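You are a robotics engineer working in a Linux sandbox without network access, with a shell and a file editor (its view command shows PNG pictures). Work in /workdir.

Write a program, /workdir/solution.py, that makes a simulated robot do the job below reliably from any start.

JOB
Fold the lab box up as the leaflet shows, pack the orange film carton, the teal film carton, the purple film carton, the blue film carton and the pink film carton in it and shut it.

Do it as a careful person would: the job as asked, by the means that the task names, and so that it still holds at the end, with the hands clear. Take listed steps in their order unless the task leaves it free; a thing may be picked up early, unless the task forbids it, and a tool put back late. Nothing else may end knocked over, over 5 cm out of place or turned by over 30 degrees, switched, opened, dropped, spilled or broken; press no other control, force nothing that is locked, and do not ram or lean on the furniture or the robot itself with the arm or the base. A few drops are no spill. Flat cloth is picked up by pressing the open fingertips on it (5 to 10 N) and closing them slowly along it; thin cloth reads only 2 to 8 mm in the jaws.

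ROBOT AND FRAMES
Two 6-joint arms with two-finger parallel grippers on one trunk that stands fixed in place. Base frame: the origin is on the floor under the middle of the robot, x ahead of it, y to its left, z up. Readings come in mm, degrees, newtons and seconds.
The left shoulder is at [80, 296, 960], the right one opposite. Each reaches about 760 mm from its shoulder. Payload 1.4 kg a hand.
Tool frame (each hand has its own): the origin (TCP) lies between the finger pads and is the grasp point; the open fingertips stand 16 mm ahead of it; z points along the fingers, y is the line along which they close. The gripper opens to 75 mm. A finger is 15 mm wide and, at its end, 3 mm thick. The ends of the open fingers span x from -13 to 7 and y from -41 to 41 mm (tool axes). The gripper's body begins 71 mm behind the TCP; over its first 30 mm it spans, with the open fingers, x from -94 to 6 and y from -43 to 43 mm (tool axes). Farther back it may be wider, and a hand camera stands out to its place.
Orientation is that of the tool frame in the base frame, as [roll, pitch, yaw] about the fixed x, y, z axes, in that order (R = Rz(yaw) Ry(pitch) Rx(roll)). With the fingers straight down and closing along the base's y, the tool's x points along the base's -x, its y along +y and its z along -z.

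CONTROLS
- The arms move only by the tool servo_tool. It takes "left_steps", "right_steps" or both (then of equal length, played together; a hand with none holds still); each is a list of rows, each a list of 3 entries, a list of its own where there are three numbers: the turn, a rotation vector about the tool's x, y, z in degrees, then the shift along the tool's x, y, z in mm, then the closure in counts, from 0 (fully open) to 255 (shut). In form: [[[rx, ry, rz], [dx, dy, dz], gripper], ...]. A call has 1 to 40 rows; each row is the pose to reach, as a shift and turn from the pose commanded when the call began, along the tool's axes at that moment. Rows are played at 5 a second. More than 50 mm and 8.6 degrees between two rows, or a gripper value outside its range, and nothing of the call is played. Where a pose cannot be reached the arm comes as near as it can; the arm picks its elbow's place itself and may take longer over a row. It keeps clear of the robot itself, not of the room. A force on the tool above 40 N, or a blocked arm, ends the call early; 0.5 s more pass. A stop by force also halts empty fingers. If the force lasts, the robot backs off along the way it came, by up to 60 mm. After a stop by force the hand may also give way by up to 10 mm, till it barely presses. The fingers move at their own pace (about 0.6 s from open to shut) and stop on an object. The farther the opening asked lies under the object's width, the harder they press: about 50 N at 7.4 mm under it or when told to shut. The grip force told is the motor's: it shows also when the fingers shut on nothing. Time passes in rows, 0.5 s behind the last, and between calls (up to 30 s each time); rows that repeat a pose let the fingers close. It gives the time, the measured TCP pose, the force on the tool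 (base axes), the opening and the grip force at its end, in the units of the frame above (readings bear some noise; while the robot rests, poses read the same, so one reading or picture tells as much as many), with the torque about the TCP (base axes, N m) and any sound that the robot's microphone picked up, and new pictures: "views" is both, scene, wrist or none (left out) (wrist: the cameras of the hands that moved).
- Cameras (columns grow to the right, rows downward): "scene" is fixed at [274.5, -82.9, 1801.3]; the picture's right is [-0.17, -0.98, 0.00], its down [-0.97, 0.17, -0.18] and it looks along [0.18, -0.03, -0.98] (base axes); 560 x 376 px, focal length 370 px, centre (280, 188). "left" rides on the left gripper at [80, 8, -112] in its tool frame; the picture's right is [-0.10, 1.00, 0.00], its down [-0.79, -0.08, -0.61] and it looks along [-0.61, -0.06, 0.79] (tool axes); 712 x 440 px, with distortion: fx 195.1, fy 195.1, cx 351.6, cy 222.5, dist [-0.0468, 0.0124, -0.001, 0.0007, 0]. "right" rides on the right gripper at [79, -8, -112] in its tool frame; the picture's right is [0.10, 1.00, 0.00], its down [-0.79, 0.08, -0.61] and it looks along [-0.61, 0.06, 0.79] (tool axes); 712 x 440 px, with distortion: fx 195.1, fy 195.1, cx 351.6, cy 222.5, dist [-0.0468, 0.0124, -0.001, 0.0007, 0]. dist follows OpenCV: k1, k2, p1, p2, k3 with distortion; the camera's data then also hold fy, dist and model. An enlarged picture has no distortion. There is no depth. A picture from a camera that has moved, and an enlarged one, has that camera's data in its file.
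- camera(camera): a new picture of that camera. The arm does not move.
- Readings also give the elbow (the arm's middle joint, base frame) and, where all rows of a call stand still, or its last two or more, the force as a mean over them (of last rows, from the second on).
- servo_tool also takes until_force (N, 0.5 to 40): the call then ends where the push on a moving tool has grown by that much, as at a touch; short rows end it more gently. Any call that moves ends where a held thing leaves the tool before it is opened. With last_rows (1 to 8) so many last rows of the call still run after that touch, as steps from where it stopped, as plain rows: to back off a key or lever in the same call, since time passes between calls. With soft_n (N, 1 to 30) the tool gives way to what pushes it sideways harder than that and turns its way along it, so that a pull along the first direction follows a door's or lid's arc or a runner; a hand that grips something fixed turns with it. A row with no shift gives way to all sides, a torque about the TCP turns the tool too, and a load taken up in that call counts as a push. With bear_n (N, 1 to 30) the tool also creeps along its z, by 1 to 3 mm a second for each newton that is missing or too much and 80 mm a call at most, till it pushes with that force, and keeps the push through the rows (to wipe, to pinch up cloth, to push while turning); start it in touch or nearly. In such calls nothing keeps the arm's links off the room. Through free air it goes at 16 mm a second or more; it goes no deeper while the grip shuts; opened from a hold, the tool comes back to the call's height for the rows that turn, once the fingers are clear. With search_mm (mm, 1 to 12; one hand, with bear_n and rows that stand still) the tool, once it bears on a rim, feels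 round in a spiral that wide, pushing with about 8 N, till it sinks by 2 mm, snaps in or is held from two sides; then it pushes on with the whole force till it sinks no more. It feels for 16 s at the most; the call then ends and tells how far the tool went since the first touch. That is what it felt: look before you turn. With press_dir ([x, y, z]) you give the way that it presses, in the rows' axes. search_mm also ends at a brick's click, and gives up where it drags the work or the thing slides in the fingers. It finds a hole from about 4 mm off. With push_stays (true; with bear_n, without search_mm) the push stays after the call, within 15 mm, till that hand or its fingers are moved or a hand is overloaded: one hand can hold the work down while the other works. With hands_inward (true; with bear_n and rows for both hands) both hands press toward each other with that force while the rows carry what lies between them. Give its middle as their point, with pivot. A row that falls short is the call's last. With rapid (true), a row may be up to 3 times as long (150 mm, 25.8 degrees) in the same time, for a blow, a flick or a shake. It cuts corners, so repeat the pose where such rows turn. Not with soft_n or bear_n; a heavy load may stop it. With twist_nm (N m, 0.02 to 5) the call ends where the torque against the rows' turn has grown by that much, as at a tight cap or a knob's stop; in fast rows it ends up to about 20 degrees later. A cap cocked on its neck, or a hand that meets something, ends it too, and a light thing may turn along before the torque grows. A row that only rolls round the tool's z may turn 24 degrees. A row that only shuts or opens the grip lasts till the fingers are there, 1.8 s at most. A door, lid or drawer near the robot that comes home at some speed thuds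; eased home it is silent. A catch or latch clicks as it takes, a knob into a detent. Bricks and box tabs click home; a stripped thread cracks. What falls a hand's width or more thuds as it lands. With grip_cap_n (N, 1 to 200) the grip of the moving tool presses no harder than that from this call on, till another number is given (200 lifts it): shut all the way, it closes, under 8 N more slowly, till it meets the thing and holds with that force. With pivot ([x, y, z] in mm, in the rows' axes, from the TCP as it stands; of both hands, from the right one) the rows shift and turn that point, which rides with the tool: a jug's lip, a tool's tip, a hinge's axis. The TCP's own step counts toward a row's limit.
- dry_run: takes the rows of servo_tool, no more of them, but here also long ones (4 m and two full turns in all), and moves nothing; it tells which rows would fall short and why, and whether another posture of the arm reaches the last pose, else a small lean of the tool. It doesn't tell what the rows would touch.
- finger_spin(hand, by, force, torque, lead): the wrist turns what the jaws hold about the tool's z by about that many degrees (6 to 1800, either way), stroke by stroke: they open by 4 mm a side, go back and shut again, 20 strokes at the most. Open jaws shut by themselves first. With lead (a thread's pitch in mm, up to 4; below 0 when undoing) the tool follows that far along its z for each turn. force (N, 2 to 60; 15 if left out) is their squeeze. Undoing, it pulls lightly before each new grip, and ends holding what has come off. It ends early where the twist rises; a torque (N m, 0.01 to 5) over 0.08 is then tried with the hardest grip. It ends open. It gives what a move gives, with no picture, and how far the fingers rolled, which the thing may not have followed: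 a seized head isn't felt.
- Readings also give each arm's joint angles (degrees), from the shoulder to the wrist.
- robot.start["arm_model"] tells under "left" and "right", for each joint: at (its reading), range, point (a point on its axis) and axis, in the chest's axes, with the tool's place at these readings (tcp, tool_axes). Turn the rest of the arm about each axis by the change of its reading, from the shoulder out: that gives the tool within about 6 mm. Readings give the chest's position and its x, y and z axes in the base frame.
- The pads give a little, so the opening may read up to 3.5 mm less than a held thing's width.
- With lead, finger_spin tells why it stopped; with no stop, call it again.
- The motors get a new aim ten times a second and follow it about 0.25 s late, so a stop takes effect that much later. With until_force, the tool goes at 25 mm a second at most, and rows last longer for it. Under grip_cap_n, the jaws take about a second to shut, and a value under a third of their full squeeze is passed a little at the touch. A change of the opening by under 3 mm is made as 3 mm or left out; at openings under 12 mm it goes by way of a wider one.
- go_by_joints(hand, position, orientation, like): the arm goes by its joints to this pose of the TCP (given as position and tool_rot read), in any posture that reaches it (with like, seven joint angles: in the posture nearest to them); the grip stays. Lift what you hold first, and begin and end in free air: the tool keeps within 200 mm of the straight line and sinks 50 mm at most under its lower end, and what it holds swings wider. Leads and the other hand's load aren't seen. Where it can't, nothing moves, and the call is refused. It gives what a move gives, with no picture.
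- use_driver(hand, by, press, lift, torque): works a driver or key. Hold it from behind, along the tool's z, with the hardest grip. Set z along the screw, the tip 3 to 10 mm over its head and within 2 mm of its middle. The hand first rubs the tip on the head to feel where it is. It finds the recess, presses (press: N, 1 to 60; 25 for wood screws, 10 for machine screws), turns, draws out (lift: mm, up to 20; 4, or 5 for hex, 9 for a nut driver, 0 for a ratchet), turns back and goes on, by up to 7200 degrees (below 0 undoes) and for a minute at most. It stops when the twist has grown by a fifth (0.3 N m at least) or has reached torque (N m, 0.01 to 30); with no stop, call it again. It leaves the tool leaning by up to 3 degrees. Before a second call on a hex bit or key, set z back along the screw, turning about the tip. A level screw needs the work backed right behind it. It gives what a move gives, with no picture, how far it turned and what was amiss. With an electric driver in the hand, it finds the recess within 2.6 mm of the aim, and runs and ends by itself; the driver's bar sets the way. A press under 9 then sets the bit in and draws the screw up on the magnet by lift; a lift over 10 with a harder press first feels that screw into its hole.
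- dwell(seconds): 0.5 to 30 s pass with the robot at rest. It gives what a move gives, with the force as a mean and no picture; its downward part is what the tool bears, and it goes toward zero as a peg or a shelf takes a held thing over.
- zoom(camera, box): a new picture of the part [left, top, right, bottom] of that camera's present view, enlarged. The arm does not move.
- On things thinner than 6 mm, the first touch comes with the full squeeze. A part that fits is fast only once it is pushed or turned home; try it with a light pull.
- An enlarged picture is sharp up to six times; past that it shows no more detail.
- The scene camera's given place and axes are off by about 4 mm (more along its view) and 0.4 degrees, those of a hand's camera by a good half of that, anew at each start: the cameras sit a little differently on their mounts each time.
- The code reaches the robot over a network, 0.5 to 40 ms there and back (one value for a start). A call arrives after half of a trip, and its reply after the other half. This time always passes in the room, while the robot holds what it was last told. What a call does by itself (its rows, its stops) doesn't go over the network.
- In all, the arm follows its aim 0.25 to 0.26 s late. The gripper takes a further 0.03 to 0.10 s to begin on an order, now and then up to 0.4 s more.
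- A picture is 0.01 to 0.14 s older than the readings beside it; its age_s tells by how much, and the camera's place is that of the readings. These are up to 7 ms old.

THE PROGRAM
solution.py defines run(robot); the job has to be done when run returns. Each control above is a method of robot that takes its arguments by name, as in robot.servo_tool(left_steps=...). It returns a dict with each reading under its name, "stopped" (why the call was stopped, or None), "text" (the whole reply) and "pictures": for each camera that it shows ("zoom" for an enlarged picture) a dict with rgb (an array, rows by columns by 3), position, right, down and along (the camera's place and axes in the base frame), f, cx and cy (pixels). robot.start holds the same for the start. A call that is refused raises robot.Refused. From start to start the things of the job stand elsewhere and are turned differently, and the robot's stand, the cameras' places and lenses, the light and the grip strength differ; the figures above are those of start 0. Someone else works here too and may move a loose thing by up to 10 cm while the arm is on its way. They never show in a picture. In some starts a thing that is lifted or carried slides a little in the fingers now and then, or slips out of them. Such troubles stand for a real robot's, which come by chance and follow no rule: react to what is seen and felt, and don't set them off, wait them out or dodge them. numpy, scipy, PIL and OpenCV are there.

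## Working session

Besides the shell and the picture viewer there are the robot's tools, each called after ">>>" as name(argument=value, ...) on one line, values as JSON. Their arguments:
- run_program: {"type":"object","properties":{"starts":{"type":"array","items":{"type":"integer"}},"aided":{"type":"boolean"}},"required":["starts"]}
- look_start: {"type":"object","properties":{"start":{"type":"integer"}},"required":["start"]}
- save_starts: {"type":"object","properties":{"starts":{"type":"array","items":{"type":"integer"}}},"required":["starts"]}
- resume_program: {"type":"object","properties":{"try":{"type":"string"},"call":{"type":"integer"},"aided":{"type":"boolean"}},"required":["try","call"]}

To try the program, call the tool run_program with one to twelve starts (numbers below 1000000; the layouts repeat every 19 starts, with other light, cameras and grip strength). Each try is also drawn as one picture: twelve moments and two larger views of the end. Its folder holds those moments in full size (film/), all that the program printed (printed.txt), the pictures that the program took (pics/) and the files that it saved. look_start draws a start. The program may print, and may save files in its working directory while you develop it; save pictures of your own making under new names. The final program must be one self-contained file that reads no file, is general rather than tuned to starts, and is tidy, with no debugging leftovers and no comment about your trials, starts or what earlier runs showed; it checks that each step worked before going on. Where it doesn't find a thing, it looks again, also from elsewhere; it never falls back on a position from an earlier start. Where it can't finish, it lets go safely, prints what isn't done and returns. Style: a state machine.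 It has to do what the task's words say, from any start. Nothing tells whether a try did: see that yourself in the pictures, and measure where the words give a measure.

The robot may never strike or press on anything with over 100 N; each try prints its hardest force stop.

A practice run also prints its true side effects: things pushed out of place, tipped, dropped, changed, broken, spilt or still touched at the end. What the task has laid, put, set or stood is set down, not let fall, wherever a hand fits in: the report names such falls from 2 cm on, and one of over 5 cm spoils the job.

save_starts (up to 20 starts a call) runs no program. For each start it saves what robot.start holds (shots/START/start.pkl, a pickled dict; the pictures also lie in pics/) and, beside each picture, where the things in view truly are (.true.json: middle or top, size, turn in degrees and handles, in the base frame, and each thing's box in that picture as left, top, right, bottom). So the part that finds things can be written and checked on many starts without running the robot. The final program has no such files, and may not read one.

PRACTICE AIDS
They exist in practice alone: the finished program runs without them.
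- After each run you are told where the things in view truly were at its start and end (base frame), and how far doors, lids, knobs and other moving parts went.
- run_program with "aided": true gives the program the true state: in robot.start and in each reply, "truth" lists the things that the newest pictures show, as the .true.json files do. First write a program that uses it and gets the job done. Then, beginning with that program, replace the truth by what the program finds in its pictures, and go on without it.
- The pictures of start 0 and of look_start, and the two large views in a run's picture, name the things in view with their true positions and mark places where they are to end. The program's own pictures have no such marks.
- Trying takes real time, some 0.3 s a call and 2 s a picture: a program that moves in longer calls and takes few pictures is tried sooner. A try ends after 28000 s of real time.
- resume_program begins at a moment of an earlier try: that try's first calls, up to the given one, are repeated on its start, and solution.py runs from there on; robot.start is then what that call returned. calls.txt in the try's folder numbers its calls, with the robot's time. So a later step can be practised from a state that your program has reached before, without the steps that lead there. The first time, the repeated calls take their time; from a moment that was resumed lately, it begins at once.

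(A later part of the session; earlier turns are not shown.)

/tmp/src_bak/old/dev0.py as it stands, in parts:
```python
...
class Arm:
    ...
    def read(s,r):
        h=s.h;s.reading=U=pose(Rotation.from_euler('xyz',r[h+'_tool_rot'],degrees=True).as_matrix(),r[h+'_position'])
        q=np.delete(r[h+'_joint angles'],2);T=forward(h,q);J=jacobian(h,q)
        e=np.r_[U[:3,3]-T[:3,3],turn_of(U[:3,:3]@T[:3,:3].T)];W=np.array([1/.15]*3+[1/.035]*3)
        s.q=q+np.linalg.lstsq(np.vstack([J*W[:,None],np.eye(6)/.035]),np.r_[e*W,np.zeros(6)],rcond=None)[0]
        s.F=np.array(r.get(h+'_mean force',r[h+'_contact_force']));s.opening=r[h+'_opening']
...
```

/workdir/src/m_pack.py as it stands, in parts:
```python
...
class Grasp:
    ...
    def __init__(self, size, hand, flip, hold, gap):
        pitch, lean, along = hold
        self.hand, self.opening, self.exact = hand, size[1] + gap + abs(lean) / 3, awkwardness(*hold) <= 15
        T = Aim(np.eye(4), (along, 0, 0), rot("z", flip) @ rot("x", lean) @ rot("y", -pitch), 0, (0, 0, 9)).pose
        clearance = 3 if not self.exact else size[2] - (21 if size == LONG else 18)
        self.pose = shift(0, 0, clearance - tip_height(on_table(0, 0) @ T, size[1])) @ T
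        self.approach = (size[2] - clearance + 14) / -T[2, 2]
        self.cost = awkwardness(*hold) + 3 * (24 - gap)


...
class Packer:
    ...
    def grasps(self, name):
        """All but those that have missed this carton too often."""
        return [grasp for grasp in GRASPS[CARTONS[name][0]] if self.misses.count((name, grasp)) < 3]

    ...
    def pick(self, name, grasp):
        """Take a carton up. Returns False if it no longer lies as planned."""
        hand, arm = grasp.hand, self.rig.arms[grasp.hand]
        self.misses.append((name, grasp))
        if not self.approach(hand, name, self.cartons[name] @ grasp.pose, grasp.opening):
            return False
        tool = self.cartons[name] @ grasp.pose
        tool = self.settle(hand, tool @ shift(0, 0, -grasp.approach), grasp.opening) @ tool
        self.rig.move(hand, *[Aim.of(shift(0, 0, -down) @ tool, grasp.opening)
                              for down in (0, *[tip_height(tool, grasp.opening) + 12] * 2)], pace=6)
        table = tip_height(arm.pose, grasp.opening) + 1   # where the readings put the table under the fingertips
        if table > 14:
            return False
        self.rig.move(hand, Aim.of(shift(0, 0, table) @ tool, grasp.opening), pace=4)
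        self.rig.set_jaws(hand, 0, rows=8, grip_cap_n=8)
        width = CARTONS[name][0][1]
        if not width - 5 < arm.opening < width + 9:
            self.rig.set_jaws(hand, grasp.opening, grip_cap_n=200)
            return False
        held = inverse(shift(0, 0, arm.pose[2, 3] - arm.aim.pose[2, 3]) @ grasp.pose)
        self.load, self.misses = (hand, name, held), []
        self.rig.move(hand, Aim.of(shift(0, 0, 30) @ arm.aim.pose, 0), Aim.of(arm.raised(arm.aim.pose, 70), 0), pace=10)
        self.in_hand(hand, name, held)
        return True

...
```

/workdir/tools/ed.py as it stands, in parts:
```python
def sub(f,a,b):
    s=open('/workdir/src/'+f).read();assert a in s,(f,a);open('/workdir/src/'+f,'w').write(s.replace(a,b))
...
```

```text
truly, at the start (base frame, mm): lab box middle [353.0, 98.0, 741.0], turned 151.0 degrees; orange film carton middle [599.0, 272.0, 754.0], turned -149.0 degrees; lab box inside top [352.0, 96.0, 743.0], turned 151.0 degrees; teal film carton middle [549.0, 80.0, 754.0], turned 125.0 degrees; purple film carton middle [490.0, -67.0, 754.0], turned 142.0 degrees; blue film carton middle [481.0, -166.0, 758.0], turned 169.0 degrees; pink film carton middle [554.0, -253.0, 758.0], turned 166.0 degrees; lab box right side middle [261.0, 149.0, 741.0], turned to 0.0 degrees (shut 90.0, open 0.0); lab box right front ear middle [310.0, 238.0, 741.0], turned to -0.0 degrees (shut 90.0, open 0.0); lab box front wall middle [402.0, 186.0, 741.0], turned to -0.0 degrees (shut 90.0, open 0.0); lab box right back ear middle [212.0, 61.0, 741.0], turned to 0.0 degrees (shut 90.0, open 0.0); lab box back wall middle [305.0, 9.0, 741.0], turned to -0.0 degrees (shut 90.0, open 0.0); lab box wall top middle [415.0, 210.0, 741.0], turned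 to -0.0 degrees (shut 90.0, open 0.0); lab box inner wall middle [428.0, 234.0, 741.0], turned to 0.0 degrees (shut 90.0, open 0.0); lab box left side middle [446.0, 47.0, 741.0], turned to -0.0 degrees (shut 90.0, open 0.0); lab box left front ear middle [495.0, 137.0, 741.0], turned to -0.0 degrees (shut 90.0, open 0.0)
truly, at the end (base frame, mm): lab box middle [342.0, 22.0, 741.0], turned -180.0 degrees; lab box inside top [342.0, 20.0, 743.0], turned -180.0 degrees; lab box wall top middle [342.0, 96.0, 789.0], turned to 91.4 degrees (shut 90.0, open 0.0); yellow-dotted cap middle [315.0, 475.0, 746.0], turned 90.0 degrees; lab box front wall middle [342.0, 99.0, 766.0], turned to 89.4 degrees (shut 90.0, open 0.0); lab box right front ear middle [290.0, 96.0, 766.0], turned to 89.6 degrees (shut 90.0, open 0.0); lab box inner wall middle [342.0, 92.0, 766.0], turned to 87.7 degrees (shut 90.0, open 0.0); blue-dotted cap middle [410.0, 475.0, 746.0], turned 90.0 degrees; lab box back wall middle [342.0, -55.0, 766.0], turned to 87.5 degrees (shut 90.0, open 0.0); green-taped lens middle [315.0, 565.0, 773.0], turned -105.0 degrees; lab box left back ear middle [397.0, -51.0, 766.0], turned to 89.8 degrees (shut 90.0, open 0.0); green-dotted cap middle [220.0, 535.0, 746.0], turned 90.0 degrees; white-taped lens middle [415.0, 565.0, 776.0], turned -95.0 degrees; lab box lid middle [342.0, 15.0, 787.0], turned to 94.7 degrees (shut 90.0, open 0.0); lab box right side middle [261.0, 22.0, 766.0], turned to 89.7 degrees (shut 90.0, open 0.0); lab box right lid wing middle [265.0, 17.0, 768.0], turned to 89.7 degrees (shut 90.0, open 0.0)
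truly, parts that move: lab box right side turns from 90 (shut) to 0 (open) degrees: 0 at the start, 0 to 146 on the way, 89.7 at the end; lab box right front ear turns from 90 (shut) to 0 (open) degrees: -0 at the start, -27.5 to 145 on the way, 89.6 at the end; lab box front wall turns from 90 (shut) to 0 (open) degrees: -0 at the start, -0.1 to 90.6 on the way, 89.4 at the end; lab box right back ear turns from 90 (shut) to 0 (open) degrees: 0 at the start, -27.5 to 151 on the way, 89.7 at the end; lab box back wall turns from 90 (shut) to 0 (open) degrees: -0 at the start, -0.1 to 90.5 on the way, 87.5 at the end; lab box wall top turns from 90 (shut) to 0 (open) degrees: -0 at the start, -0.5 to 93 on the way, 91.4 at the end; lab box inner wall turns from 90 (shut) to 0 (open) degrees: 0 at the start, 0 to 131.9 on the way, 87.7 at the end; lab box left side turns from 90 (shut) to 0 (open) degrees: -0 at the start, -0 to 146.6 on the way, 89.6 at the end
The box is folded, packed and shut.

start 220: the program ran to its end; ended at 2025 s after 933 calls; force stops 0; side effects: none; picture: runs/134_start220/film.png
truly, at the start (base frame, mm): lab box middle [339.0, 134.0, 741.0], turned 163.0 degrees; orange film carton middle [676.0, 296.0, 754.0], turned -43.0 degrees; lab box inside top [338.0, 132.0, 743.0], turned 163.0 degrees; teal film carton middle [559.0, 257.0, 754.0], turned -35.0 degrees; purple film carton middle [563.0, 90.0, 754.0], turned 139.0 degrees; blue film carton middle [486.0, -100.0, 758.0], turned -145.0 degrees; pink film carton middle [454.0, -192.0, 758.0], turned 140.0 degrees; lab box lid middle [281.0, -54.0, 741.0], turned to 0.0 degrees (shut 90.0, open 0.0); lab box right front ear middle [268.0, 263.0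, 741.0], turned to -0.0 degrees (shut 90.0, open 0.0); lab box front wall middle [368.0, 230.0, 741.0], turned to -0.0 degrees (shut 90.0, open 0.0); lab box wall top middle [376.0, 257.0, 741.0], turned to -0.0 degrees (shut 90.0, open 0.0); lab box right lid wing middle [189.0, -28.0, 741.0], turned to 0.0 degrees (shut 90.0, open 0.0); lab box inner wall middle [384.0, 282.0, 741.0], turned to 0.0 degrees (shut 90.0, open 0.0); lab box lid flap middle [254.0, -140.0, 741.0], turned to 0.0 degrees (shut 90.0, open 0.0); lab box back wall middle [309.0, 38.0, 741.0], turned to -0.0 degrees (shut 90.0, open 0.0); lab box left lid wing middle [371.0, -84.0, 741.0], turned to 0.0 degrees (shut 90.0, open 0.0)
truly, at the end (base frame, mm): lab box middle [348.0, 28.0, 741.0], turned -178.0 degrees; lab box inside top [348.0, 26.0, 743.0], turned -178.0 degrees; lab box wall top middle [345.0, 101.0, 790.0], turned to 87.5 degrees (shut 90.0, open 0.0); lab box front wall middle [345.0, 104.0, 766.0], turned to 89.4 degrees (shut 90.0, open 0.0); lab box inner wall middle [345.0, 97.0, 766.0], turned to 91.6 degrees (shut 90.0, open 0.0); lab box lid flap middle [345.0, 93.0, 764.0], turned to 84.9 degrees (shut 90.0, open 0.0); yellow-dotted cap middle [315.0, 525.0, 746.0], turned 90.0 degrees; lab box back wall middle [351.0, -50.0, 766.0], turned to 87.6 degrees (shut 90.0, open 0.0); blue-dotted cap middle [410.0, 525.0, 746.0], turned 90.0 degrees; lab box lid middle [348.0, 21.0, 786.0], turned to 94.8 degrees (shut 90.0, open 0.0); lab box left back ear middle [405.0, -44.0, 766.0], turned to 89.4 degrees (shut 90.0, open 0.0); lab box right side middle [266.0, 25.0, 766.0], turned to 89.6 degrees (shut 90.0, open 0.0); lab box right lid wing middle [271.0, 20.0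, 768.0], turned to 90.2 degrees (shut 90.0, open 0.0); lab box left side middle [429.0, 31.0, 766.0], turned to 89.6 degrees (shut 90.0, open 0.0); green-taped lens middle [315.0, 615.0, 773.0], turned -105.0 degrees; green-dotted cap middle [220.0, 585.0, 746.0], turned 90.0 degrees
truly, parts that move: lab box lid turns from 90 (shut) to 0 (open) degrees: 0 at the start, -19.8 to 94.8 on the way, 94.8 at the end; lab box right front ear turns from 90 (shut) to 0 (open) degrees: -0 at the start, -26.3 to 145.2 on the way, 89.6 at the end; lab box front wall turns from 90 (shut) to 0 (open) degrees: -0 at the start, -0.1 to 90.5 on the way, 89.4 at the end; lab box wall top turns from 90 (shut) to 0 (open) degrees: -0 at the start, -0 to 89.1 on the way, 87.5 at the end; lab box right lid wing turns from 90 (shut) to 0 (open) degrees: 0 at the start, 0 to 157 on the way, 90.2 at the end; lab box inner wall turns from 90 (shut) to 0 (open) degrees: 0 at the start, 0 to 129.3 on the way, 91.6 at the end; lab box lid flap turns from 90 (shut) to 0 (open) degrees: 0 at the start, 0 to 108.6 on the way, 84.9 at the end; lab box back wall turns from 90 (shut) to 0 (open) degrees: -0 at the start, -1.1 to 90.5 on the way, 87.6 at the end
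The box is folded, packed and shut.

start 221: the program ran to its end; ended at 92 s after 70 calls; force stops 0; side effects: none; picture: runs/134_start221/film.png
truly, at the start (base frame, mm): lab box middle [414.0, -12.0, 741.0], turned 174.0 degrees; orange film carton middle [643.0, 249.0, 754.0], turned 26.0 degrees; lab box inside top [414.0, -14.0, 743.0], turned 174.0 degrees; teal film carton middle [616.0, -1.0, 754.0], turned 43.0 degrees; purple film carton middle [565.0, 201.0, 754.0], turned -82.0 degrees; blue film carton middle [587.0, 91.0, 758.0], turned -44.0 degrees; pink film carton middle [645.0, -113.0, 758.0], turned -165.0 degrees; green-dotted cap middle [320.0, 535.0, 746.0], turned 90.0 degrees; green-taped lens middle [415.0, 565.0, 773.0], turned -105.0 degrees; grey lens cup middle [320.0, 625.0, 750.0], turned 90.0 degrees; lab box right back ear middle [298.0, -100.0, 741.0], turned to 0.0 degrees (shut 90.0, open 0.0); yellow-dotted cap middle [415.0, 475.0, 746.0], turned 90.0 degrees; blue-taped lens middle [415.0, 660.0, 769.0], turned -80.0 degrees; lab box back wall middle [403.0, -113.0, 741.0], turned to -0.0 degrees (shut 90.0, open 0.0); lab box right lid wing middle [297.0, -200.0, 741.0], turned to 0.0 degrees (shut 90.0, open 0.0); lab box right side middle [309.0, -1.0, 741.0], turned to 0.0 degrees (shut 90.0, open 0.0)
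truly, at the end (base frame, mm): lab box middle [414.0, -12.0, 741.0], turned 174.0 degrees; orange film carton middle [643.0, 249.0, 754.0], turned 26.0 degrees; lab box inside top [414.0, -14.0, 743.0], turned 174.0 degrees; teal film carton middle [616.0, -1.0, 754.0], turned 43.0 degrees; purple film carton middle [565.0, 201.0, 754.0], turned -82.0 degrees; blue film carton middle [587.0, 91.0, 758.0], turned -44.0 degrees; pink film carton middle [645.0, -113.0, 758.0], turned -165.0 degrees; lab box left front ear middle [530.0, 78.0, 741.0], turned to -0.0 degrees (shut 90.0, open 0.0); lab box lid flap middle [382.0, -298.0, 741.0], turned to 0.0 degrees (shut 90.0, open 0.0); lab box right lid wing middle [297.0, -200.0, 741.0], turned to 0.0 degrees (shut 90.0, open 0.0); lab box lid middle [392.0, -207.0, 741.0], turned to 0.0 degrees (shut 90.0, open 0.0); lab box inner wall middle [431.0, 142.0, 741.0], turned to 0.0 degrees (shut 90.0, open 0.0); lab box wall top middle [428.0, 115.0, 741.0], turned to -0.0 degrees (shut 90.0, open 0.0); leaflet middle [814.0, 54.0, 873.0], turned -87.0 degrees; blue-dotted cap middle [510.0, 475.0, 746.0], turned 90.0 degrees; lab box front wall middle [425.0, 88.0, 741.0], turned to -0.0 degrees (shut 90.0, open 0.0)
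truly, parts that move: lab box right back ear turns from 90 (shut) to 0 (open) degrees: 0 at the start, 0 to 0 on the way, 0 at the end; lab box back wall turns from 90 (shut) to 0 (open) degrees: -0 at the start, -0 to -0 on the way, -0 at the end; lab box right lid wing turns from 90 (shut) to 0 (open) degrees: 0 at the start, 0 to 0 on the way, 0 at the end; lab box right side turns from 90 (shut) to 0 (open) degrees: 0 at the start, 0 to 0 on the way, 0 at the end; lab box lid turns from 90 (shut) to 0 (open) degrees: 0 at the start, 0 to 0 on the way, 0 at the end; lab box left back ear turns from 90 (shut) to 0 (open) degrees: 0 at the start, 0 to 0 on the way, 0 at the end; lab box lid flap turns from 90 (shut) to 0 (open) degrees: 0 at the start, 0 to 0 on the way, 0 at the end; lab box left lid wing turns from 90 (shut) to 0 (open) degrees: 0 at the start, 0 to 0 on the way, 0 at the end
```

```bash
cd /workdir && for s in 205 211 213 214 216 217 218 221; do echo $s $(grep -E "Error" runs/134_start$s/printed.txt | head -1 | cut -c1-150); done; grep -B8 "Error" runs/134_start221/printed.txt | cut -c1-200 | head -30; cat mk
```

```text
205
211
213
214
216
217
218
221
#!/bin/bash
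# ./mk 'STOP="x";FROM="074_start5@100"' [extra.py]
cd /workdir; cat src/[a-z]_*.py src/dev0.py src/dev1.py > solution.py; echo "$1" >> solution.py; [ -n "$2" ] && cat src/$2.py >> solution.py; python3 -m py_compile solution.py
```

```bash
cd /workdir && for s in 205 211 213 214 216 217 218 221; do echo $s; tail -n 3 runs/134_start$s/log.txt | cut -c1-220; done; ls runs/134_start221 | head
```

```text
205
  -> no 52.0
CRASH PicklingError("Can't pickle <class '<run_path>.Grasp'>: import of module '<run_path>' failed") [('run', 1796), ('w', 2056), ('f', 2102), ('save', 2069)]
END 773 t=1715 FFE 90 back 34 FW 90 rim 89 inner 90 flap 66 NW 90 front 89 FBE 84 NBE 84 FS 89 NFE 90 NS 89
211
  -> no 60.8
CRASH PicklingError("Can't pickle <class '<run_path>.Grasp'>: import of module '<run_path>' failed") [('run', 1796), ('w', 2056), ('f', 2102), ('save', 2069)]
END 96 t=135
213
  -> no 60.9
CRASH PicklingError("Can't pickle <class '<run_path>.Grasp'>: import of module '<run_path>' failed") [('run', 1796), ('w', 2056), ('f', 2102), ('save', 2069)]
END 825 t=1835 flap 68 FS 90 front 89 NW 90 FFE 90 back 36 rim 94 NS 90 inner 85 FW 92 NFE 90 FBE 85 NBE 85
214
  -> no 52.0
CRASH PicklingError("Can't pickle <class '<run_path>.Grasp'>: import of module '<run_path>' failed") [('run', 1796), ('w', 2056), ('f', 2102), ('save', 2069)]
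END 70 t=93
216
  -> no 52.5
CRASH PicklingError("Can't pickle <class '<run_path>.Grasp'>: import of module '<run_path>' failed") [('run', 1796), ('w', 2056), ('f', 2102), ('save', 2069)]
END 119 t=168
217
  -> no 52.1
CRASH PicklingError("Can't pickle <class '<run_path>.Grasp'>: import of module '<run_path>' failed") [('run', 1796), ('w', 2056), ('f', 2102), ('save', 2069)]
END 70 t=91
218
  -> no 52.3
CRASH PicklingError("Can't pickle <class '<run_path>.Grasp'>: import of module '<run_path>' failed") [('run', 1796), ('w', 2056), ('f', 2102), ('save', 2069)]
END 751 t=1713 NFE 90 inner 86 rim 94 front 89 NS 90 FW 88 FFE 90 NBE 85 FS 90 FBE 91 back 35 flap 66 NW 89
221
  -> no 52.0
CRASH PicklingError("Can't pickle <class '<run_path>.Grasp'>: import of module '<run_path>' failed") [('run', 1796), ('w', 2056), ('f', 2102), ('save', 2069)]
END 70 t=91
calls.txt
cam_69.pkl
film
film.png
log.txt
look_17.pkl
look_20.pkl
look_23.pkl
look_26.pkl
look_29.pkl
```

```bash
cd /workdir && grep -n -A6 "^def save" src/dev*.py | cut -c1-260; for s in 205 211 213 214 216 217 218 221; do echo $s $(tail -n 4 runs/134_start$s/log.txt | head -1| cut -c1-220); done; ./sm 134
```

```text
src/dev0.py:43:def save(tag,say=1):
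src/dev0.py-44-    pickle.dump((flat(JOB),{k:v for k,v in vars(S).items() if k not in('r','start','Refused')},tag),open('st_%d.pkl'%S.n,'wb'));tag and say and log('#',tag,S.n,'t=%d'%S.t)
src/dev0.py-45-def restore(f,robot):
src/dev0.py-46-    global S,JOB
src/dev0.py-47-    j,s,tag=pickle.load(open(f,'rb'));S=Spy(robot);vars(S).update(s);JOB=unflat(j);JOB.rig.robot=S
src/dev0.py-48-    for o in(JOB.sight,JOB.folder,JOB.packer): o.rig=JOB.rig
src/dev0.py-49-    JOB.folder.sight=JOB.packer.sight=JOB.sight;return tag
205 pick 767 purple l cost 0 [453 386 740 89]
211 pick 86 blue r cost 15 [ 612 -173 740 -50]
213 pick 819 blue r cost 15 [ 574 -157 740 46]
214 pick 66 orange l cost 28 [560 38 740 95]
216 -> z4,12
217 pick 66 orange l cost 0 [367 313 740 49]
218 pick 747 teal l cost 0 [544 176 740 -90]
221 pick 66 orange l cost 28 [647 256 740 26]
134_205 #clear@66 pickx4 #place@149 #sides@160 #ears@293 #roll@353 click,click:clasp #square@409 #crease@438 #raise@645 #pack@686 pickx3 LEFT:pick TROUBLE@740( pick) CRASH PicklingError("Can't pickle <class '<run_path>.Grasp'>: import of module '<run_path>' failed") [('run', 1796), ('w', 2056), ('f', 2102), ('save', 2069)]
 pick no END@773 rim89
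134_211 #clear@66 CRASH PicklingError("Can't pickle <class '<run_path>.Grasp'>: import of module '<run_path>' failed") [('run', 1796), ('w', 2056), ('f', 2102), ('save', 2069)]
 pickx2 no END@96 
134_212 #clear@66 pickx5 drag #place@189 #sides@201 F40:stroke TROUBLE@217( stroke) #ears@341 #roll@401 LEFT:roll_front click,click:clasp #square@457 #crease@486 #raise@706 #pack@747 pickx5 ~NBE #shut@868 #check@897 END@906 lid95 rim88
134_213 #clear@66 pickx5 putTx2 #place@171 #sides@194 #ears@326 #roll@386 LEFT:roll_front click,click:clasp #square@459 #crease@488 #raise@709 #pack@750 CRASH PicklingError("Can't pickle <class '<run_path>.Grasp'>: import of module '<run_path>' failed") [('run', 1796), ('w', 2056), ('f', 2102), ('save', 2069)]
 pickx4 no END@825 rim94
134_214 #clear@66 CRASH PicklingError("Can't pickle <class '<run_path>.Grasp'>: import of module '<run_path>' failed") [('run', 1796), ('w', 2056), ('f', 2102), ('save', 2069)]
 pick no END@70 
134_215 #clear@66 pickx4 #place@153 #sides@175 ~FSx7 #ears@307 #roll@367 click,click:clasp #square@422 #crease@451 #raise@666 #pack@707 pickx5 putTx2 #shut@823 #check@854 END@863 lid93 rim93
134_216 #clear@66 CRASH PicklingError("Can't pickle <class '<run_path>.Grasp'>: import of module '<run_path>' failed") [('run', 1796), ('w', 2056), ('f', 2102), ('save', 2069)]
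 pickx3 no END@119 
134_217 #clear@66 CRASH PicklingError("Can't pickle <class '<run_path>.Grasp'>: import of module '<run_path>' failed") [('run', 1796), ('w', 2056), ('f', 2102), ('save', 2069)]
 pick no END@70 
134_218 #clear@66 pickx5 putT #place@176 #sides@199 ~FS #ears@331 #roll@391 LEFT:roll_front click,click:clasp #square@447 #crease@476 #raise@683 #pack@724 CRASH PicklingError("Can't pickle <class '<run_path>.Grasp'>: import of module '<run_path>' failed") [('run', 1796), ('w', 2056), ('f', 2102), ('save', 2069)]
 pickx2 no END@751 rim94
134_219 #clear@66 pickx6 #place@190 #sides@223 #ears@354 #roll@414 click,click:clasp #square@469 #crease@498 #raise@705 #pack@746 pickx5 putTx2 #shut@873 #check@904 END@913 lid95 rim91
134_220 #clear@66 pickx7 #place@214 #sides@237 #ears@382 #roll@442 click,click:clasp #square@498 #crease@527 #raise@733 #pack@774 pickx5 #shut@895 #check@924 END@933 lid95 rim88
134_221 #clear@66 CRASH PicklingError("Can't pickle <class '<run_path>.Grasp'>: import of module '<run_path>' failed") [('run', 1796), ('w', 2056), ('f', 2102), ('save', 2069)]
 pick no END@70 
```

```bash
cd /workdir && python3 - <<'E'
exec(open('/workdir/tools/ed.py').read())
sub('m_pack.py','''        pitch, lean, along = hold
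''','''        pitch, lean, along = hold
        self.kind = hand, flip, hold
''')
sub('m_pack.py','self.misses.count((name, grasp)) < 3','self.misses.count((name, grasp.kind)) < 3')
sub('m_pack.py','self.misses.append((name, grasp))','self.misses.append((name, grasp.kind))')
E
./mk 'FATAL=False;PICKS=40' && python3 tools/dry.py part 0 2>&1 | tail -3; grep -n -A8 "^def unflat" src/dev0.py | cut -c1-200
```

```text
0 pu:l28 bl:r28 te:l51 DRAG pi[-99. -16.] | or:l0 te:l0 pu:l0 bl:r0 pi:r28 pi:r15 3s
39:def unflat(o):
40-    if isinstance(o,tuple) and len(o)==3 and isinstance(o[0],str) and o[0]=='OBJ':
41-        c=globals()[o[1]];x=c.__new__(c);vars(x).update({k:unflat(v) for k,v in o[2].items()});return x
42-    return {k:unflat(v) for k,v in o.items()} if isinstance(o,dict) else o
43-def save(tag,say=1):
44-    pickle.dump((flat(JOB),{k:v for k,v in vars(S).items() if k not in('r','start','Refused')},tag),open('st_%d.pkl'%S.n,'wb'));tag and say and log('#',tag,S.n,'t=%d'%S.t)
45-def restore(f,robot):
46-    global S,JOB
47-    j,s,tag=pickle.load(open(f,'rb'));S=Spy(robot);vars(S).update(s);JOB=unflat(j);JOB.rig.robot=S
```

>>> run_program(starts=[205,211,213,214,216,217,218,221,222,223,224,225], aided=true)

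```text
start 205: the program ran to its end; ended at 1944 s after 897 calls; force stops 0; side effects: none; picture: runs/135_start205/film.png
truly, at the start (base frame, mm): lab box middle [301.0, 6.0, 741.0], turned -167.0 degrees; orange film carton middle [490.0, 275.0, 754.0], turned -97.0 degrees; lab box inside top [301.0, 5.0, 743.0], turned -167.0 degrees; teal film carton middle [542.0, 130.0, 754.0], turned -90.0 degrees; purple film carton middle [508.0, -42.0, 754.0], turned -28.0 degrees; blue film carton middle [536.0, -143.0, 758.0], turned -37.0 degrees; pink film carton middle [593.0, -268.0, 758.0], turned 38.0 degrees; lab box lid middle [345.0, -185.0, 741.0], turned to 0.0 degrees (shut 90.0, open 0.0); lab box left front ear middle [381.0, 130.0, 741.0], turned to -0.0 degrees (shut 90.0, open 0.0); lab box back wall middle [323.0, -92.0, 741.0], turned to -0.0 degrees (shut 90.0, open 0.0); lab box left lid wing middle [438.0, -166.0, 741.0], turned to 0.0 degrees (shut 90.0, open 0.0); lab box wall top middle [272.0, 131.0, 741.0], turned to -0.0 degrees (shut 90.0, open 0.0); lab box inner wall middle [266.0, 158.0, 741.0], turned to 0.0 degrees (shut 90.0, open 0.0); lab box lid flap middle [365.0, -273.0, 741.0], turned to 0.0 degrees (shut 90.0, open 0.0); lab box right lid wing middle [252.0, -209.0, 741.0], turned to 0.0 degrees (shut 90.0, open 0.0); lab box front wall middle [278.0, 105.0, 741.0], turned to -0.0 degrees (shut 90.0, open 0.0)
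truly, at the end (base frame, mm): lab box middle [355.0, 29.0, 741.0], turned -179.0 degrees; lab box inside top [355.0, 27.0, 743.0], turned -179.0 degrees; lab box wall top middle [353.0, 103.0, 790.0], turned to 88.2 degrees (shut 90.0, open 0.0); lab box front wall middle [353.0, 106.0, 766.0], turned to 89.4 degrees (shut 90.0, open 0.0); lab box inner wall middle [353.0, 99.0, 766.0], turned to 91.0 degrees (shut 90.0, open 0.0); blue-dotted cap middle [410.0, 475.0, 746.0], turned 90.0 degrees; lab box back wall middle [356.0, -49.0, 766.0], turned to 87.5 degrees (shut 90.0, open 0.0); green-taped lens middle [315.0, 565.0, 773.0], turned -105.0 degrees; lab box lid middle [355.0, 22.0, 788.0], turned to 94.0 degrees (shut 90.0, open 0.0); white-taped lens middle [415.0, 565.0, 776.0], turned -95.0 degrees; lab box left back ear middle [410.0, -43.0, 766.0], turned to 89.7 degrees (shut 90.0, open 0.0); lab box right side middle [273.0, 28.0, 766.0], turned to 89.6 degrees (shut 90.0, open 0.0); lab box right lid wing middle [277.0, 23.0, 769.0], turned to 89.5 degrees (shut 90.0, open 0.0); lab box left side middle [436.0, 30.0, 766.0], turned to 89.6 degrees (shut 90.0, open 0.0); lab box left lid wing middle [432.0, 26.0, 769.0], turned to 88.8 degrees (shut 90.0, open 0.0); grey lens cup middle [220.0, 625.0, 750.0], turned 90.0 degrees
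truly, parts that move: lab box lid turns from 90 (shut) to 0 (open) degrees: 0 at the start, -17.3 to 94 on the way, 94 at the end; lab box left front ear turns from 90 (shut) to 0 (open) degrees: -0 at the start, -28.5 to 144.1 on the way, 89.6 at the end; lab box back wall turns from 90 (shut) to 0 (open) degrees: -0 at the start, -1.1 to 90.5 on the way, 87.5 at the end; lab box left lid wing turns from 90 (shut) to 0 (open) degrees: 0 at the start, 0 to 150.3 on the way, 88.8 at the end; lab box wall top turns from 90 (shut) to 0 (open) degrees: -0 at the start, -0.4 to 89.6 on the way, 88.2 at the end; lab box inner wall turns from 90 (shut) to 0 (open) degrees: 0 at the start, 0 to 132.3 on the way, 91 at the end; lab box lid flap turns from 90 (shut) to 0 (open) degrees: 0 at the start, 0 to 113.9 on the way, 85.7 at the end; lab box right lid wing turns from 90 (shut) to 0 (open) degrees: 0 at the start, 0 to 156.4 on the way, 89.5 at the end
The box is folded, packed and shut.

start 211: the program ran to its end; ended at 2150 s after 987 calls; force stops 3, the hardest at 40 N; side effects: none; picture: runs/135_start211/film.png
truly, at the start (base frame, mm): lab box middle [422.0, -67.0, 741.0], turned 167.0 degrees; orange film carton middle [570.0, 229.0, 754.0], turned -51.0 degrees; lab box inside top [422.0, -69.0, 743.0], turned 167.0 degrees; teal film carton middle [655.0, 147.0, 754.0], turned 85.0 degrees; purple film carton middle [631.0, 18.0, 754.0], turned 16.0 degrees; blue film carton middle [610.0, -171.0, 758.0], turned -50.0 degrees; pink film carton middle [720.0, -283.0, 758.0], turned -173.0 degrees; green-taped lens middle [415.0, 515.0, 773.0], turned -105.0 degrees; green-dotted cap middle [320.0, 485.0, 746.0], turned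 90.0 degrees; grey lens cup middle [320.0, 575.0, 750.0], turned 90.0 degrees; blue-taped lens middle [415.0, 610.0, 769.0], turned -80.0 degrees; yellow-dotted cap middle [415.0, 425.0, 746.0], turned 90.0 degrees; lab box right back ear middle [297.0, -141.0, 741.0], turned to 0.0 degrees (shut 90.0, open 0.0); white-taped lens middle [515.0, 515.0, 776.0], turned -95.0 degrees; lab box right lid wing middle [285.0, -240.0, 741.0], turned to 0.0 degrees (shut 90.0, open 0.0); lab box back wall middle [400.0, -165.0, 741.0], turned to -0.0 degrees (shut 90.0, open 0.0)
truly, at the end (base frame, mm): lab box middle [344.0, 25.0, 741.0], turned -180.0 degrees; yellow-dotted cap middle [415.0, 425.0, 746.0], turned 90.0 degrees; lab box wall top middle [344.0, 99.0, 789.0], turned to 92.8 degrees (shut 90.0, open 0.0); lab box front wall middle [344.0, 102.0, 766.0], turned to 89.4 degrees (shut 90.0, open 0.0); lab box right front ear middle [291.0, 98.0, 766.0], turned to 89.6 degrees (shut 90.0, open 0.0); lab box inner wall middle [344.0, 95.0, 765.0], turned to 86.3 degrees (shut 90.0, open 0.0); green-taped lens middle [415.0, 515.0, 773.0], turned -105.0 degrees; blue-dotted cap middle [510.0, 425.0, 746.0], turned 90.0 degrees; lab box back wall middle [344.0, -53.0, 766.0], turned to 87.5 degrees (shut 90.0, open 0.0); lab box left back ear middle [399.0, -48.0, 766.0], turned to 89.4 degrees (shut 90.0, open 0.0); lab box lid middle [344.0, 18.0, 787.0], turned to 94.5 degrees (shut 90.0, open 0.0); lab box right side middle [262.0, 25.0, 766.0], turned to 89.7 degrees (shut 90.0, open 0.0); lab box right lid wing middle [267.0, 20.0, 768.0], turned to 89.4 degrees (shut 90.0, open 0.0); white-taped lens middle [515.0, 515.0, 776.0], turned -95.0 degrees; grey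 lens cup middle [320.0, 575.0, 750.0], turned 90.0 degrees; lab box left side middle [426.0, 25.0, 766.0], turned to 89.7 degrees (shut 90.0, open 0.0)
truly, parts that move: lab box right back ear turns from 90 (shut) to 0 (open) degrees: 0 at the start, -25.4 to 151.5 on the way, 89.6 at the end; lab box right lid wing turns from 90 (shut) to 0 (open) degrees: 0 at the start, 0 to 153.5 on the way, 89.4 at the end; lab box back wall turns from 90 (shut) to 0 (open) degrees: -0 at the start, -0.1 to 90.5 on the way, 87.5 at the end; lab box right side turns from 90 (shut) to 0 (open) degrees: 0 at the start, 0 to 145.2 on the way, 89.7 at the end; lab box lid turns from 90 (shut) to 0 (open) degrees: 0 at the start, -21.4 to 95 on the way, 94.5 at the end; lab box lid flap turns from 90 (shut) to 0 (open) degrees: 0 at the start, 0 to 110.1 on the way, 85.1 at the end; lab box left lid wing turns from 90 (shut) to 0 (open) degrees: 0 at the start, 0 to 157.4 on the way, 92.9 at the end; lab box right front ear turns from 90 (shut) to 0 (open) degrees: -0 at the start, -25.4 to 145.8 on the way, 89.6 at the end
The box is folded, packed and shut.

start 213: the program ran to its end; ended at 2028 s after 959 calls; force stops 0; side effects: none; picture: runs/135_start213/film.png
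truly, at the start (base frame, mm): lab box middle [332.0, 152.0, 741.0], turned -179.0 degrees; orange film carton middle [531.0, 87.0, 754.0], turned 21.0 degrees; lab box inside top [332.0, 151.0, 743.0], turned -179.0 degrees; teal film carton middle [627.0, 211.0, 754.0], turned -11.0 degrees; purple film carton middle [522.0, 15.0, 754.0], turned -11.0 degrees; blue film carton middle [504.0, -87.0, 758.0], turned -10.0 degrees; pink film carton middle [524.0, -216.0, 758.0], turned 40.0 degrees; lab box lid flap middle [335.0, -135.0, 741.0], turned to 0.0 degrees (shut 90.0, open 0.0); lab box left side middle [437.0, 154.0, 741.0], turned to -0.0 degrees (shut 90.0, open 0.0); lab box lid middle [334.0, -44.0, 741.0], turned to 0.0 degrees (shut 90.0, open 0.0); lab box front wall middle [331.0, 253.0, 741.0], turned to -0.0 degrees (shut 90.0, open 0.0); lab box right lid wing middle [239.0, -48.0, 741.0], turned to 0.0 degrees (shut 90.0, open 0.0); lab box left front ear middle [436.0, 256.0, 741.0], turned to -0.0 degrees (shut 90.0, open 0.0); lab box back wall middle [333.0, 52.0, 741.0], turned to -0.0 degrees (shut 90.0, open 0.0); lab box wall top middle [330.0, 280.0, 741.0], turned to -0.0 degrees (shut 90.0, open 0.0); lab box right side middle [226.0, 151.0, 741.0], turned to -0.0 degrees (shut 90.0, open 0.0)
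truly, at the end (base frame, mm): lab box middle [343.0, 25.0, 741.0], turned -180.0 degrees; lab box inside top [343.0, 23.0, 743.0], turned -180.0 degrees; lab box wall top middle [343.0, 99.0, 790.0], turned to 87.3 degrees (shut 90.0, open 0.0); yellow-dotted cap middle [315.0, 475.0, 746.0], turned 90.0 degrees; lab box front wall middle [343.0, 102.0, 766.0], turned to 89.4 degrees (shut 90.0, open 0.0); lab box right front ear middle [290.0, 98.0, 766.0], turned to 89.6 degrees (shut 90.0, open 0.0); lab box inner wall middle [343.0, 95.0, 766.0], turned to 91.9 degrees (shut 90.0, open 0.0); blue-dotted cap middle [410.0, 475.0, 746.0], turned 90.0 degrees; lab box back wall middle [344.0, -52.0, 766.0], turned to 88.8 degrees (shut 90.0, open 0.0); lab box left back ear middle [399.0, -47.0, 766.0], turned to 91.3 degrees (shut 90.0, open 0.0); lab box lid middle [343.0, 19.0, 786.0], turned to 93.8 degrees (shut 90.0, open 0.0); lab box right side middle [262.0, 24.0, 766.0], turned to 89.6 degrees (shut 90.0, open 0.0); lab box right lid wing middle [266.0, 21.0, 768.0], turned to 89.7 degrees (shut 90.0, open 0.0); lab box left side middle [425.0, 26.0, 766.0], turned to 89.6 degrees (shut 90.0, open 0.0); lab box left lid wing middle [421.0, 22.0, 768.0], turned to 87.8 degrees (shut 90.0, open 0.0); grey lens cup middle [220.0, 625.0, 750.0], turned 90.0 degrees
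truly, parts that move: lab box lid flap turns from 90 (shut) to 0 (open) degrees: 0 at the start, 0 to 111.8 on the way, 86.2 at the end; lab box left side turns from 90 (shut) to 0 (open) degrees: -0 at the start, -0 to 146.9 on the way, 89.6 at the end; lab box lid turns from 90 (shut) to 0 (open) degrees: 0 at the start, -21.5 to 93.8 on the way, 93.8 at the end; lab box front wall turns from 90 (shut) to 0 (open) degrees: -0 at the start, -0.1 to 90.6 on the way, 89.4 at the end; lab box right lid wing turns from 90 (shut) to 0 (open) degrees: 0 at the start, 0 to 158.1 on the way, 89.7 at the end; lab box left front ear turns from 90 (shut) to 0 (open) degrees: -0 at the start, -28.6 to 140.6 on the way, 89.6 at the end; lab box back wall turns from 90 (shut) to 0 (open) degrees: -0 at the start, -1 to 90.5 on the way, 88.8 at the end; lab box wall top turns from 90 (shut) to 0 (open) degrees: -0 at the start, -0.4 to 88.3 on the way, 87.3 at the end
The box is folded, packed and shut.

start 214: the program ran to its end; ended at 1914 s after 892 calls; force stops 0; side effects: none; picture: runs/135_start214/film.png
truly, at the start (base frame, mm): lab box middle [328.0, 95.0, 741.0], turned 176.0 degrees; orange film carton middle [562.0, 38.0, 754.0], turned 94.0 degrees; lab box inside top [328.0, 93.0, 743.0], turned 176.0 degrees; teal film carton middle [519.0, -58.0, 754.0], turned 64.0 degrees; purple film carton middle [525.0, 155.0, 754.0], turned 114.0 degrees; blue film carton middle [514.0, -152.0, 758.0], turned -91.0 degrees; pink film carton middle [354.0, -290.0, 758.0], turned -5.0 degrees; lab box front wall middle [336.0, 196.0, 741.0], turned to -0.0 degrees (shut 90.0, open 0.0); lab box wall top middle [338.0, 223.0, 741.0], turned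 to -0.0 degrees (shut 90.0, open 0.0); lab box inner wall middle [340.0, 250.0, 741.0], turned to 0.0 degrees (shut 90.0, open 0.0); lab box left front ear middle [441.0, 189.0, 741.0], turned to -0.0 degrees (shut 90.0, open 0.0); lab box right front ear middle [231.0, 205.0, 741.0], turned to -0.0 degrees (shut 90.0, open 0.0); lab box left side middle [434.0, 87.0, 741.0], turned to -0.0 degrees (shut 90.0, open 0.0); lab box lid flap middle [307.0, -191.0, 741.0], turned to 0.0 degrees (shut 90.0, open 0.0); lab box lid middle [314.0, -101.0, 741.0], turned to 0.0 degrees (shut 90.0, open 0.0); lab box right side middle [223.0, 103.0, 741.0], turned to -0.0 degrees (shut 90.0, open 0.0)
truly, at the end (base frame, mm): lab box middle [352.0, 23.0, 741.0], turned 180.0 degrees; lab box inside top [352.0, 22.0, 743.0], turned 180.0 degrees; yellow-dotted cap middle [315.0, 425.0, 746.0], turned 90.0 degrees; blue-dotted cap middle [410.0, 425.0, 746.0], turned 90.0 degrees; lab box wall top middle [352.0, 97.0, 789.0], turned to 91.8 degrees (shut 90.0, open 0.0); lab box front wall middle [352.0, 100.0, 766.0], turned to 89.4 degrees (shut 90.0, open 0.0); lab box right front ear middle [299.0, 97.0, 766.0], turned to 89.6 degrees (shut 90.0, open 0.0); green-taped lens middle [315.0, 515.0, 773.0], turned -105.0 degrees; lab box inner wall middle [352.0, 93.0, 766.0], turned to 87.3 degrees (shut 90.0, open 0.0); green-dotted cap middle [220.0, 485.0, 746.0], turned 90.0 degrees; white-taped lens middle [415.0, 515.0, 776.0], turned -95.0 degrees; lab box back wall middle [351.0, -54.0, 766.0], turned to 87.6 degrees (shut 90.0, open 0.0); lab box left back ear middle [406.0, -50.0, 766.0], turned to 89.5 degrees (shut 90.0, open 0.0); lab box lid middle [352.0,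 16.0, 787.0], turned to 94.8 degrees (shut 90.0, open 0.0); lab box right side middle [270.0, 24.0, 766.0], turned to 89.7 degrees (shut 90.0, open 0.0); lab box right lid wing middle [274.0, 19.0, 768.0], turned to 89.4 degrees (shut 90.0, open 0.0)
truly, parts that move: lab box front wall turns from 90 (shut) to 0 (open) degrees: -0 at the start, -0.1 to 90.6 on the way, 89.4 at the end; lab box wall top turns from 90 (shut) to 0 (open) degrees: -0 at the start, -0.5 to 93.2 on the way, 91.8 at the end; lab box inner wall turns from 90 (shut) to 0 (open) degrees: 0 at the start, 0 to 128.6 on the way, 87.3 at the end; lab box left front ear turns from 90 (shut) to 0 (open) degrees: -0 at the start, -27.9 to 137.9 on the way, 89.6 at the end; lab box right front ear turns from 90 (shut) to 0 (open) degrees: -0 at the start, -27.6 to 146.8 on the way, 89.6 at the end; lab box left side turns from 90 (shut) to 0 (open) degrees: -0 at the start, -0 to 146.6 on the way, 89.4 at the end; lab box lid flap turns from 90 (shut) to 0 (open) degrees: 0 at the start, 0 to 113.7 on the way, 84.9 at the end; lab box lid turns from 90 (shut) to 0 (open) degrees: 0 at the start, -19.9 to 94.8 on the way, 94.8 at the end
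The box is folded, packed and shut.

start 216: the program ran to its end; ended at 1892 s after 863 calls; force stops 0; side effects: none; picture: runs/135_start216/film.png
truly, at the start (base frame, mm): lab box middle [327.0, 110.0, 741.0], turned -168.0 degrees; orange film carton middle [584.0, 394.0, 754.0], turned 154.0 degrees; lab box inside top [327.0, 109.0, 743.0], turned -168.0 degrees; teal film carton middle [626.0, 60.0, 754.0], turned -79.0 degrees; purple film carton middle [541.0, 175.0, 754.0], turned 90.0 degrees; blue film carton middle [546.0, 17.0, 758.0], turned -84.0 degrees; pink film carton middle [519.0, 98.0, 758.0], turned 169.0 degrees; lab box right lid wing middle [277.0, -105.0, 741.0], turned to 0.0 degrees (shut 90.0, open 0.0); lab box right back ear middle [245.0, -10.0, 741.0], turned to 0.0 degrees (shut 90.0, open 0.0); lab box lid middle [369.0, -81.0, 741.0], turned to 0.0 degrees (shut 90.0, open 0.0); lab box back wall middle [348.0, 12.0, 741.0], turned to -0.0 degrees (shut 90.0, open 0.0); lab box inner wall middle [293.0, 262.0, 741.0], turned to 0.0 degrees (shut 90.0, open 0.0); lab box wall top middle [299.0, 236.0, 741.0], turned to -0.0 degrees (shut 90.0, open 0.0); lab box front wall middle [305.0, 209.0, 741.0], turned to -0.0 degrees (shut 90.0, open 0.0); lab box right side middle [223.0, 88.0, 741.0], turned to 0.0 degrees (shut 90.0, open 0.0); lab box lid flap middle [389.0, -170.0, 741.0], turned to 0.0 degrees (shut 90.0, open 0.0)
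truly, at the end (base frame, mm): lab box middle [348.0, 22.0, 741.0], turned -179.0 degrees; lab box inside top [348.0, 20.0, 743.0], turned -179.0 degrees; lab box wall top middle [346.0, 96.0, 789.0], turned to 93.0 degrees (shut 90.0, open 0.0); lab box front wall middle [346.0, 99.0, 766.0], turned to 89.4 degrees (shut 90.0, open 0.0); lab box right front ear middle [294.0, 94.0, 766.0], turned to 89.6 degrees (shut 90.0, open 0.0); lab box inner wall middle [346.0, 92.0, 765.0], turned to 86.1 degrees (shut 90.0, open 0.0); lab box lid flap middle [347.0, 87.0, 764.0], turned to 85.0 degrees (shut 90.0, open 0.0); lab box back wall middle [349.0, -56.0, 766.0], turned to 87.5 degrees (shut 90.0, open 0.0); lab box left back ear middle [404.0, -50.0, 766.0], turned to 89.5 degrees (shut 90.0, open 0.0); lab box lid middle [348.0, 15.0, 787.0], turned to 94.7 degrees (shut 90.0, open 0.0); lab box right side middle [266.0, 20.0, 766.0], turned to 89.7 degrees (shut 90.0, open 0.0); lab box right lid wing middle [271.0, 16.0, 768.0], turned to 88.9 degrees (shut 90.0, open 0.0); yellow-dotted cap middle [365.0, 575.0, 746.0], turned 90.0 degrees; lab box left side middle [429.0, 24.0, 766.0], turned to 89.7 degrees (shut 90.0, open 0.0); lab box left lid wing middle [425.0, 19.0, 768.0], turned to 90.6 degrees (shut 90.0, open 0.0); blue-dotted cap middle [460.0, 575.0, 746.0], turned 90.0 degrees
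truly, parts that move: lab box right lid wing turns from 90 (shut) to 0 (open) degrees: 0 at the start, 0 to 156.6 on the way, 88.9 at the end; lab box right back ear turns from 90 (shut) to 0 (open) degrees: 0 at the start, -27.9 to 154.5 on the way, 89.5 at the end; lab box lid turns from 90 (shut) to 0 (open) degrees: 0 at the start, -25.2 to 95 on the way, 94.7 at the end; lab box back wall turns from 90 (shut) to 0 (open) degrees: -0 at the start, -0.1 to 90.5 on the way, 87.5 at the end; lab box inner wall turns from 90 (shut) to 0 (open) degrees: 0 at the start, 0 to 131.7 on the way, 86.1 at the end; lab box wall top turns from 90 (shut) to 0 (open) degrees: -0 at the start, -2.3 to 94.5 on the way, 93 at the end; lab box front wall turns from 90 (shut) to 0 (open) degrees: -0 at the start, -0.1 to 90.5 on the way, 89.4 at the end; lab box right side turns from 90 (shut) to 0 (open) degrees: 0 at the start, 0 to 146.5 on the way, 89.7 at the end
The box is folded, packed and shut.

start 217: the program ran to its end; ended at 2032 s after 960 calls; force stops 0; side effects: none; picture: runs/135_start217/film.png
truly, at the start (base frame, mm): lab box middle [332.0, 27.0, 741.0], turned 173.0 degrees; orange film carton middle [370.0, 309.0, 754.0], turned 34.0 degrees; lab box inside top [331.0, 25.0, 743.0], turned 173.0 degrees; teal film carton middle [511.0, 356.0, 754.0], turned -177.0 degrees; purple film carton middle [538.0, 54.0, 754.0], turned -69.0 degrees; blue film carton middle [502.0, -155.0, 758.0], turned -170.0 degrees; pink film carton middle [510.0, -221.0, 758.0], turned 180.0 degrees; lab box wall top middle [348.0, 154.0, 741.0], turned to -0.0 degrees (shut 90.0, open 0.0); lab box front wall middle [345.0, 127.0, 741.0],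 turned to -0.0 degrees (shut 90.0, open 0.0); lab box right front ear middle [240.0, 142.0, 741.0], turned to -0.0 degrees (shut 90.0, open 0.0); lab box inner wall middle [352.0, 180.0, 741.0], turned to 0.0 degrees (shut 90.0, open 0.0); lab box right side middle [227.0, 40.0, 741.0], turned to -0.0 degrees (shut 90.0, open 0.0); lab box left front ear middle [449.0, 115.0, 741.0], turned to -0.0 degrees (shut 90.0, open 0.0); lab box left side middle [436.0, 13.0, 741.0], turned to -0.0 degrees (shut 90.0, open 0.0); lab box lid flap middle [295.0, -258.0, 741.0], turned to 0.0 degrees (shut 90.0, open 0.0); lab box right back ear middle [214.0, -59.0, 741.0], turned to 0.0 degrees (shut 90.0, open 0.0)
truly, at the end (base frame, mm): lab box middle [346.0, 27.0, 741.0], turned -180.0 degrees; lab box inside top [346.0, 25.0, 743.0], turned -180.0 degrees; lab box wall top middle [346.0, 100.0, 790.0], turned to 89.6 degrees (shut 90.0, open 0.0); lab box front wall middle [346.0, 104.0, 766.0], turned to 89.4 degrees (shut 90.0, open 0.0); lab box right front ear middle [293.0, 100.0, 766.0], turned to 89.6 degrees (shut 90.0, open 0.0); lab box inner wall middle [346.0, 97.0, 766.0], turned to 89.6 degrees (shut 90.0, open 0.0); lab box back wall middle [346.0, -51.0, 766.0], turned to 87.5 degrees (shut 90.0, open 0.0); blue-dotted cap middle [410.0, 525.0, 746.0], turned 90.0 degrees; lab box left back ear middle [401.0, -46.0, 766.0], turned to 89.6 degrees (shut 90.0, open 0.0); lab box lid middle [346.0, 20.0, 788.0], turned to 93.9 degrees (shut 90.0, open 0.0); lab box right side middle [264.0, 27.0, 766.0], turned to 89.6 degrees (shut 90.0, open 0.0); lab box right lid wing middle [269.0, 22.0, 769.0], turned to 89.6 degrees (shut 90.0, open 0.0); lab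 box left side middle [428.0, 27.0, 766.0], turned to 89.6 degrees (shut 90.0, open 0.0); green-taped lens middle [315.0, 615.0, 773.0], turned -105.0 degrees; white-taped lens middle [415.0, 615.0, 776.0], turned -95.0 degrees; grey lens cup middle [220.0, 675.0, 750.0], turned 90.0 degrees
truly, parts that move: lab box wall top turns from 90 (shut) to 0 (open) degrees: -0 at the start, -0.4 to 91 on the way, 89.6 at the end; lab box front wall turns from 90 (shut) to 0 (open) degrees: -0 at the start, -0.1 to 90.6 on the way, 89.4 at the end; lab box right front ear turns from 90 (shut) to 0 (open) degrees: -0 at the start, -27.9 to 148.2 on the way, 89.6 at the end; lab box inner wall turns from 90 (shut) to 0 (open) degrees: 0 at the start, 0 to 135.8 on the way, 89.6 at the end; lab box right side turns from 90 (shut) to 0 (open) degrees: -0 at the start, -0 to 146.5 on the way, 89.6 at the end; lab box left front ear turns from 90 (shut) to 0 (open) degrees: -0 at the start, -25.2 to 138.6 on the way, 89.6 at the end; lab box left side turns from 90 (shut) to 0 (open) degrees: -0 at the start, -0 to 145.1 on the way, 89.6 at the end; lab box lid flap turns from 90 (shut) to 0 (open) degrees: 0 at the start, 0 to 110.3 on the way, 85.7 at the end
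The box is folded, packed and shut.

start 218: the program ran to its end; ended at 1872 s after 850 calls; force stops 1, the hardest at 40 N; side effects: none; picture: runs/135_start218/film.png
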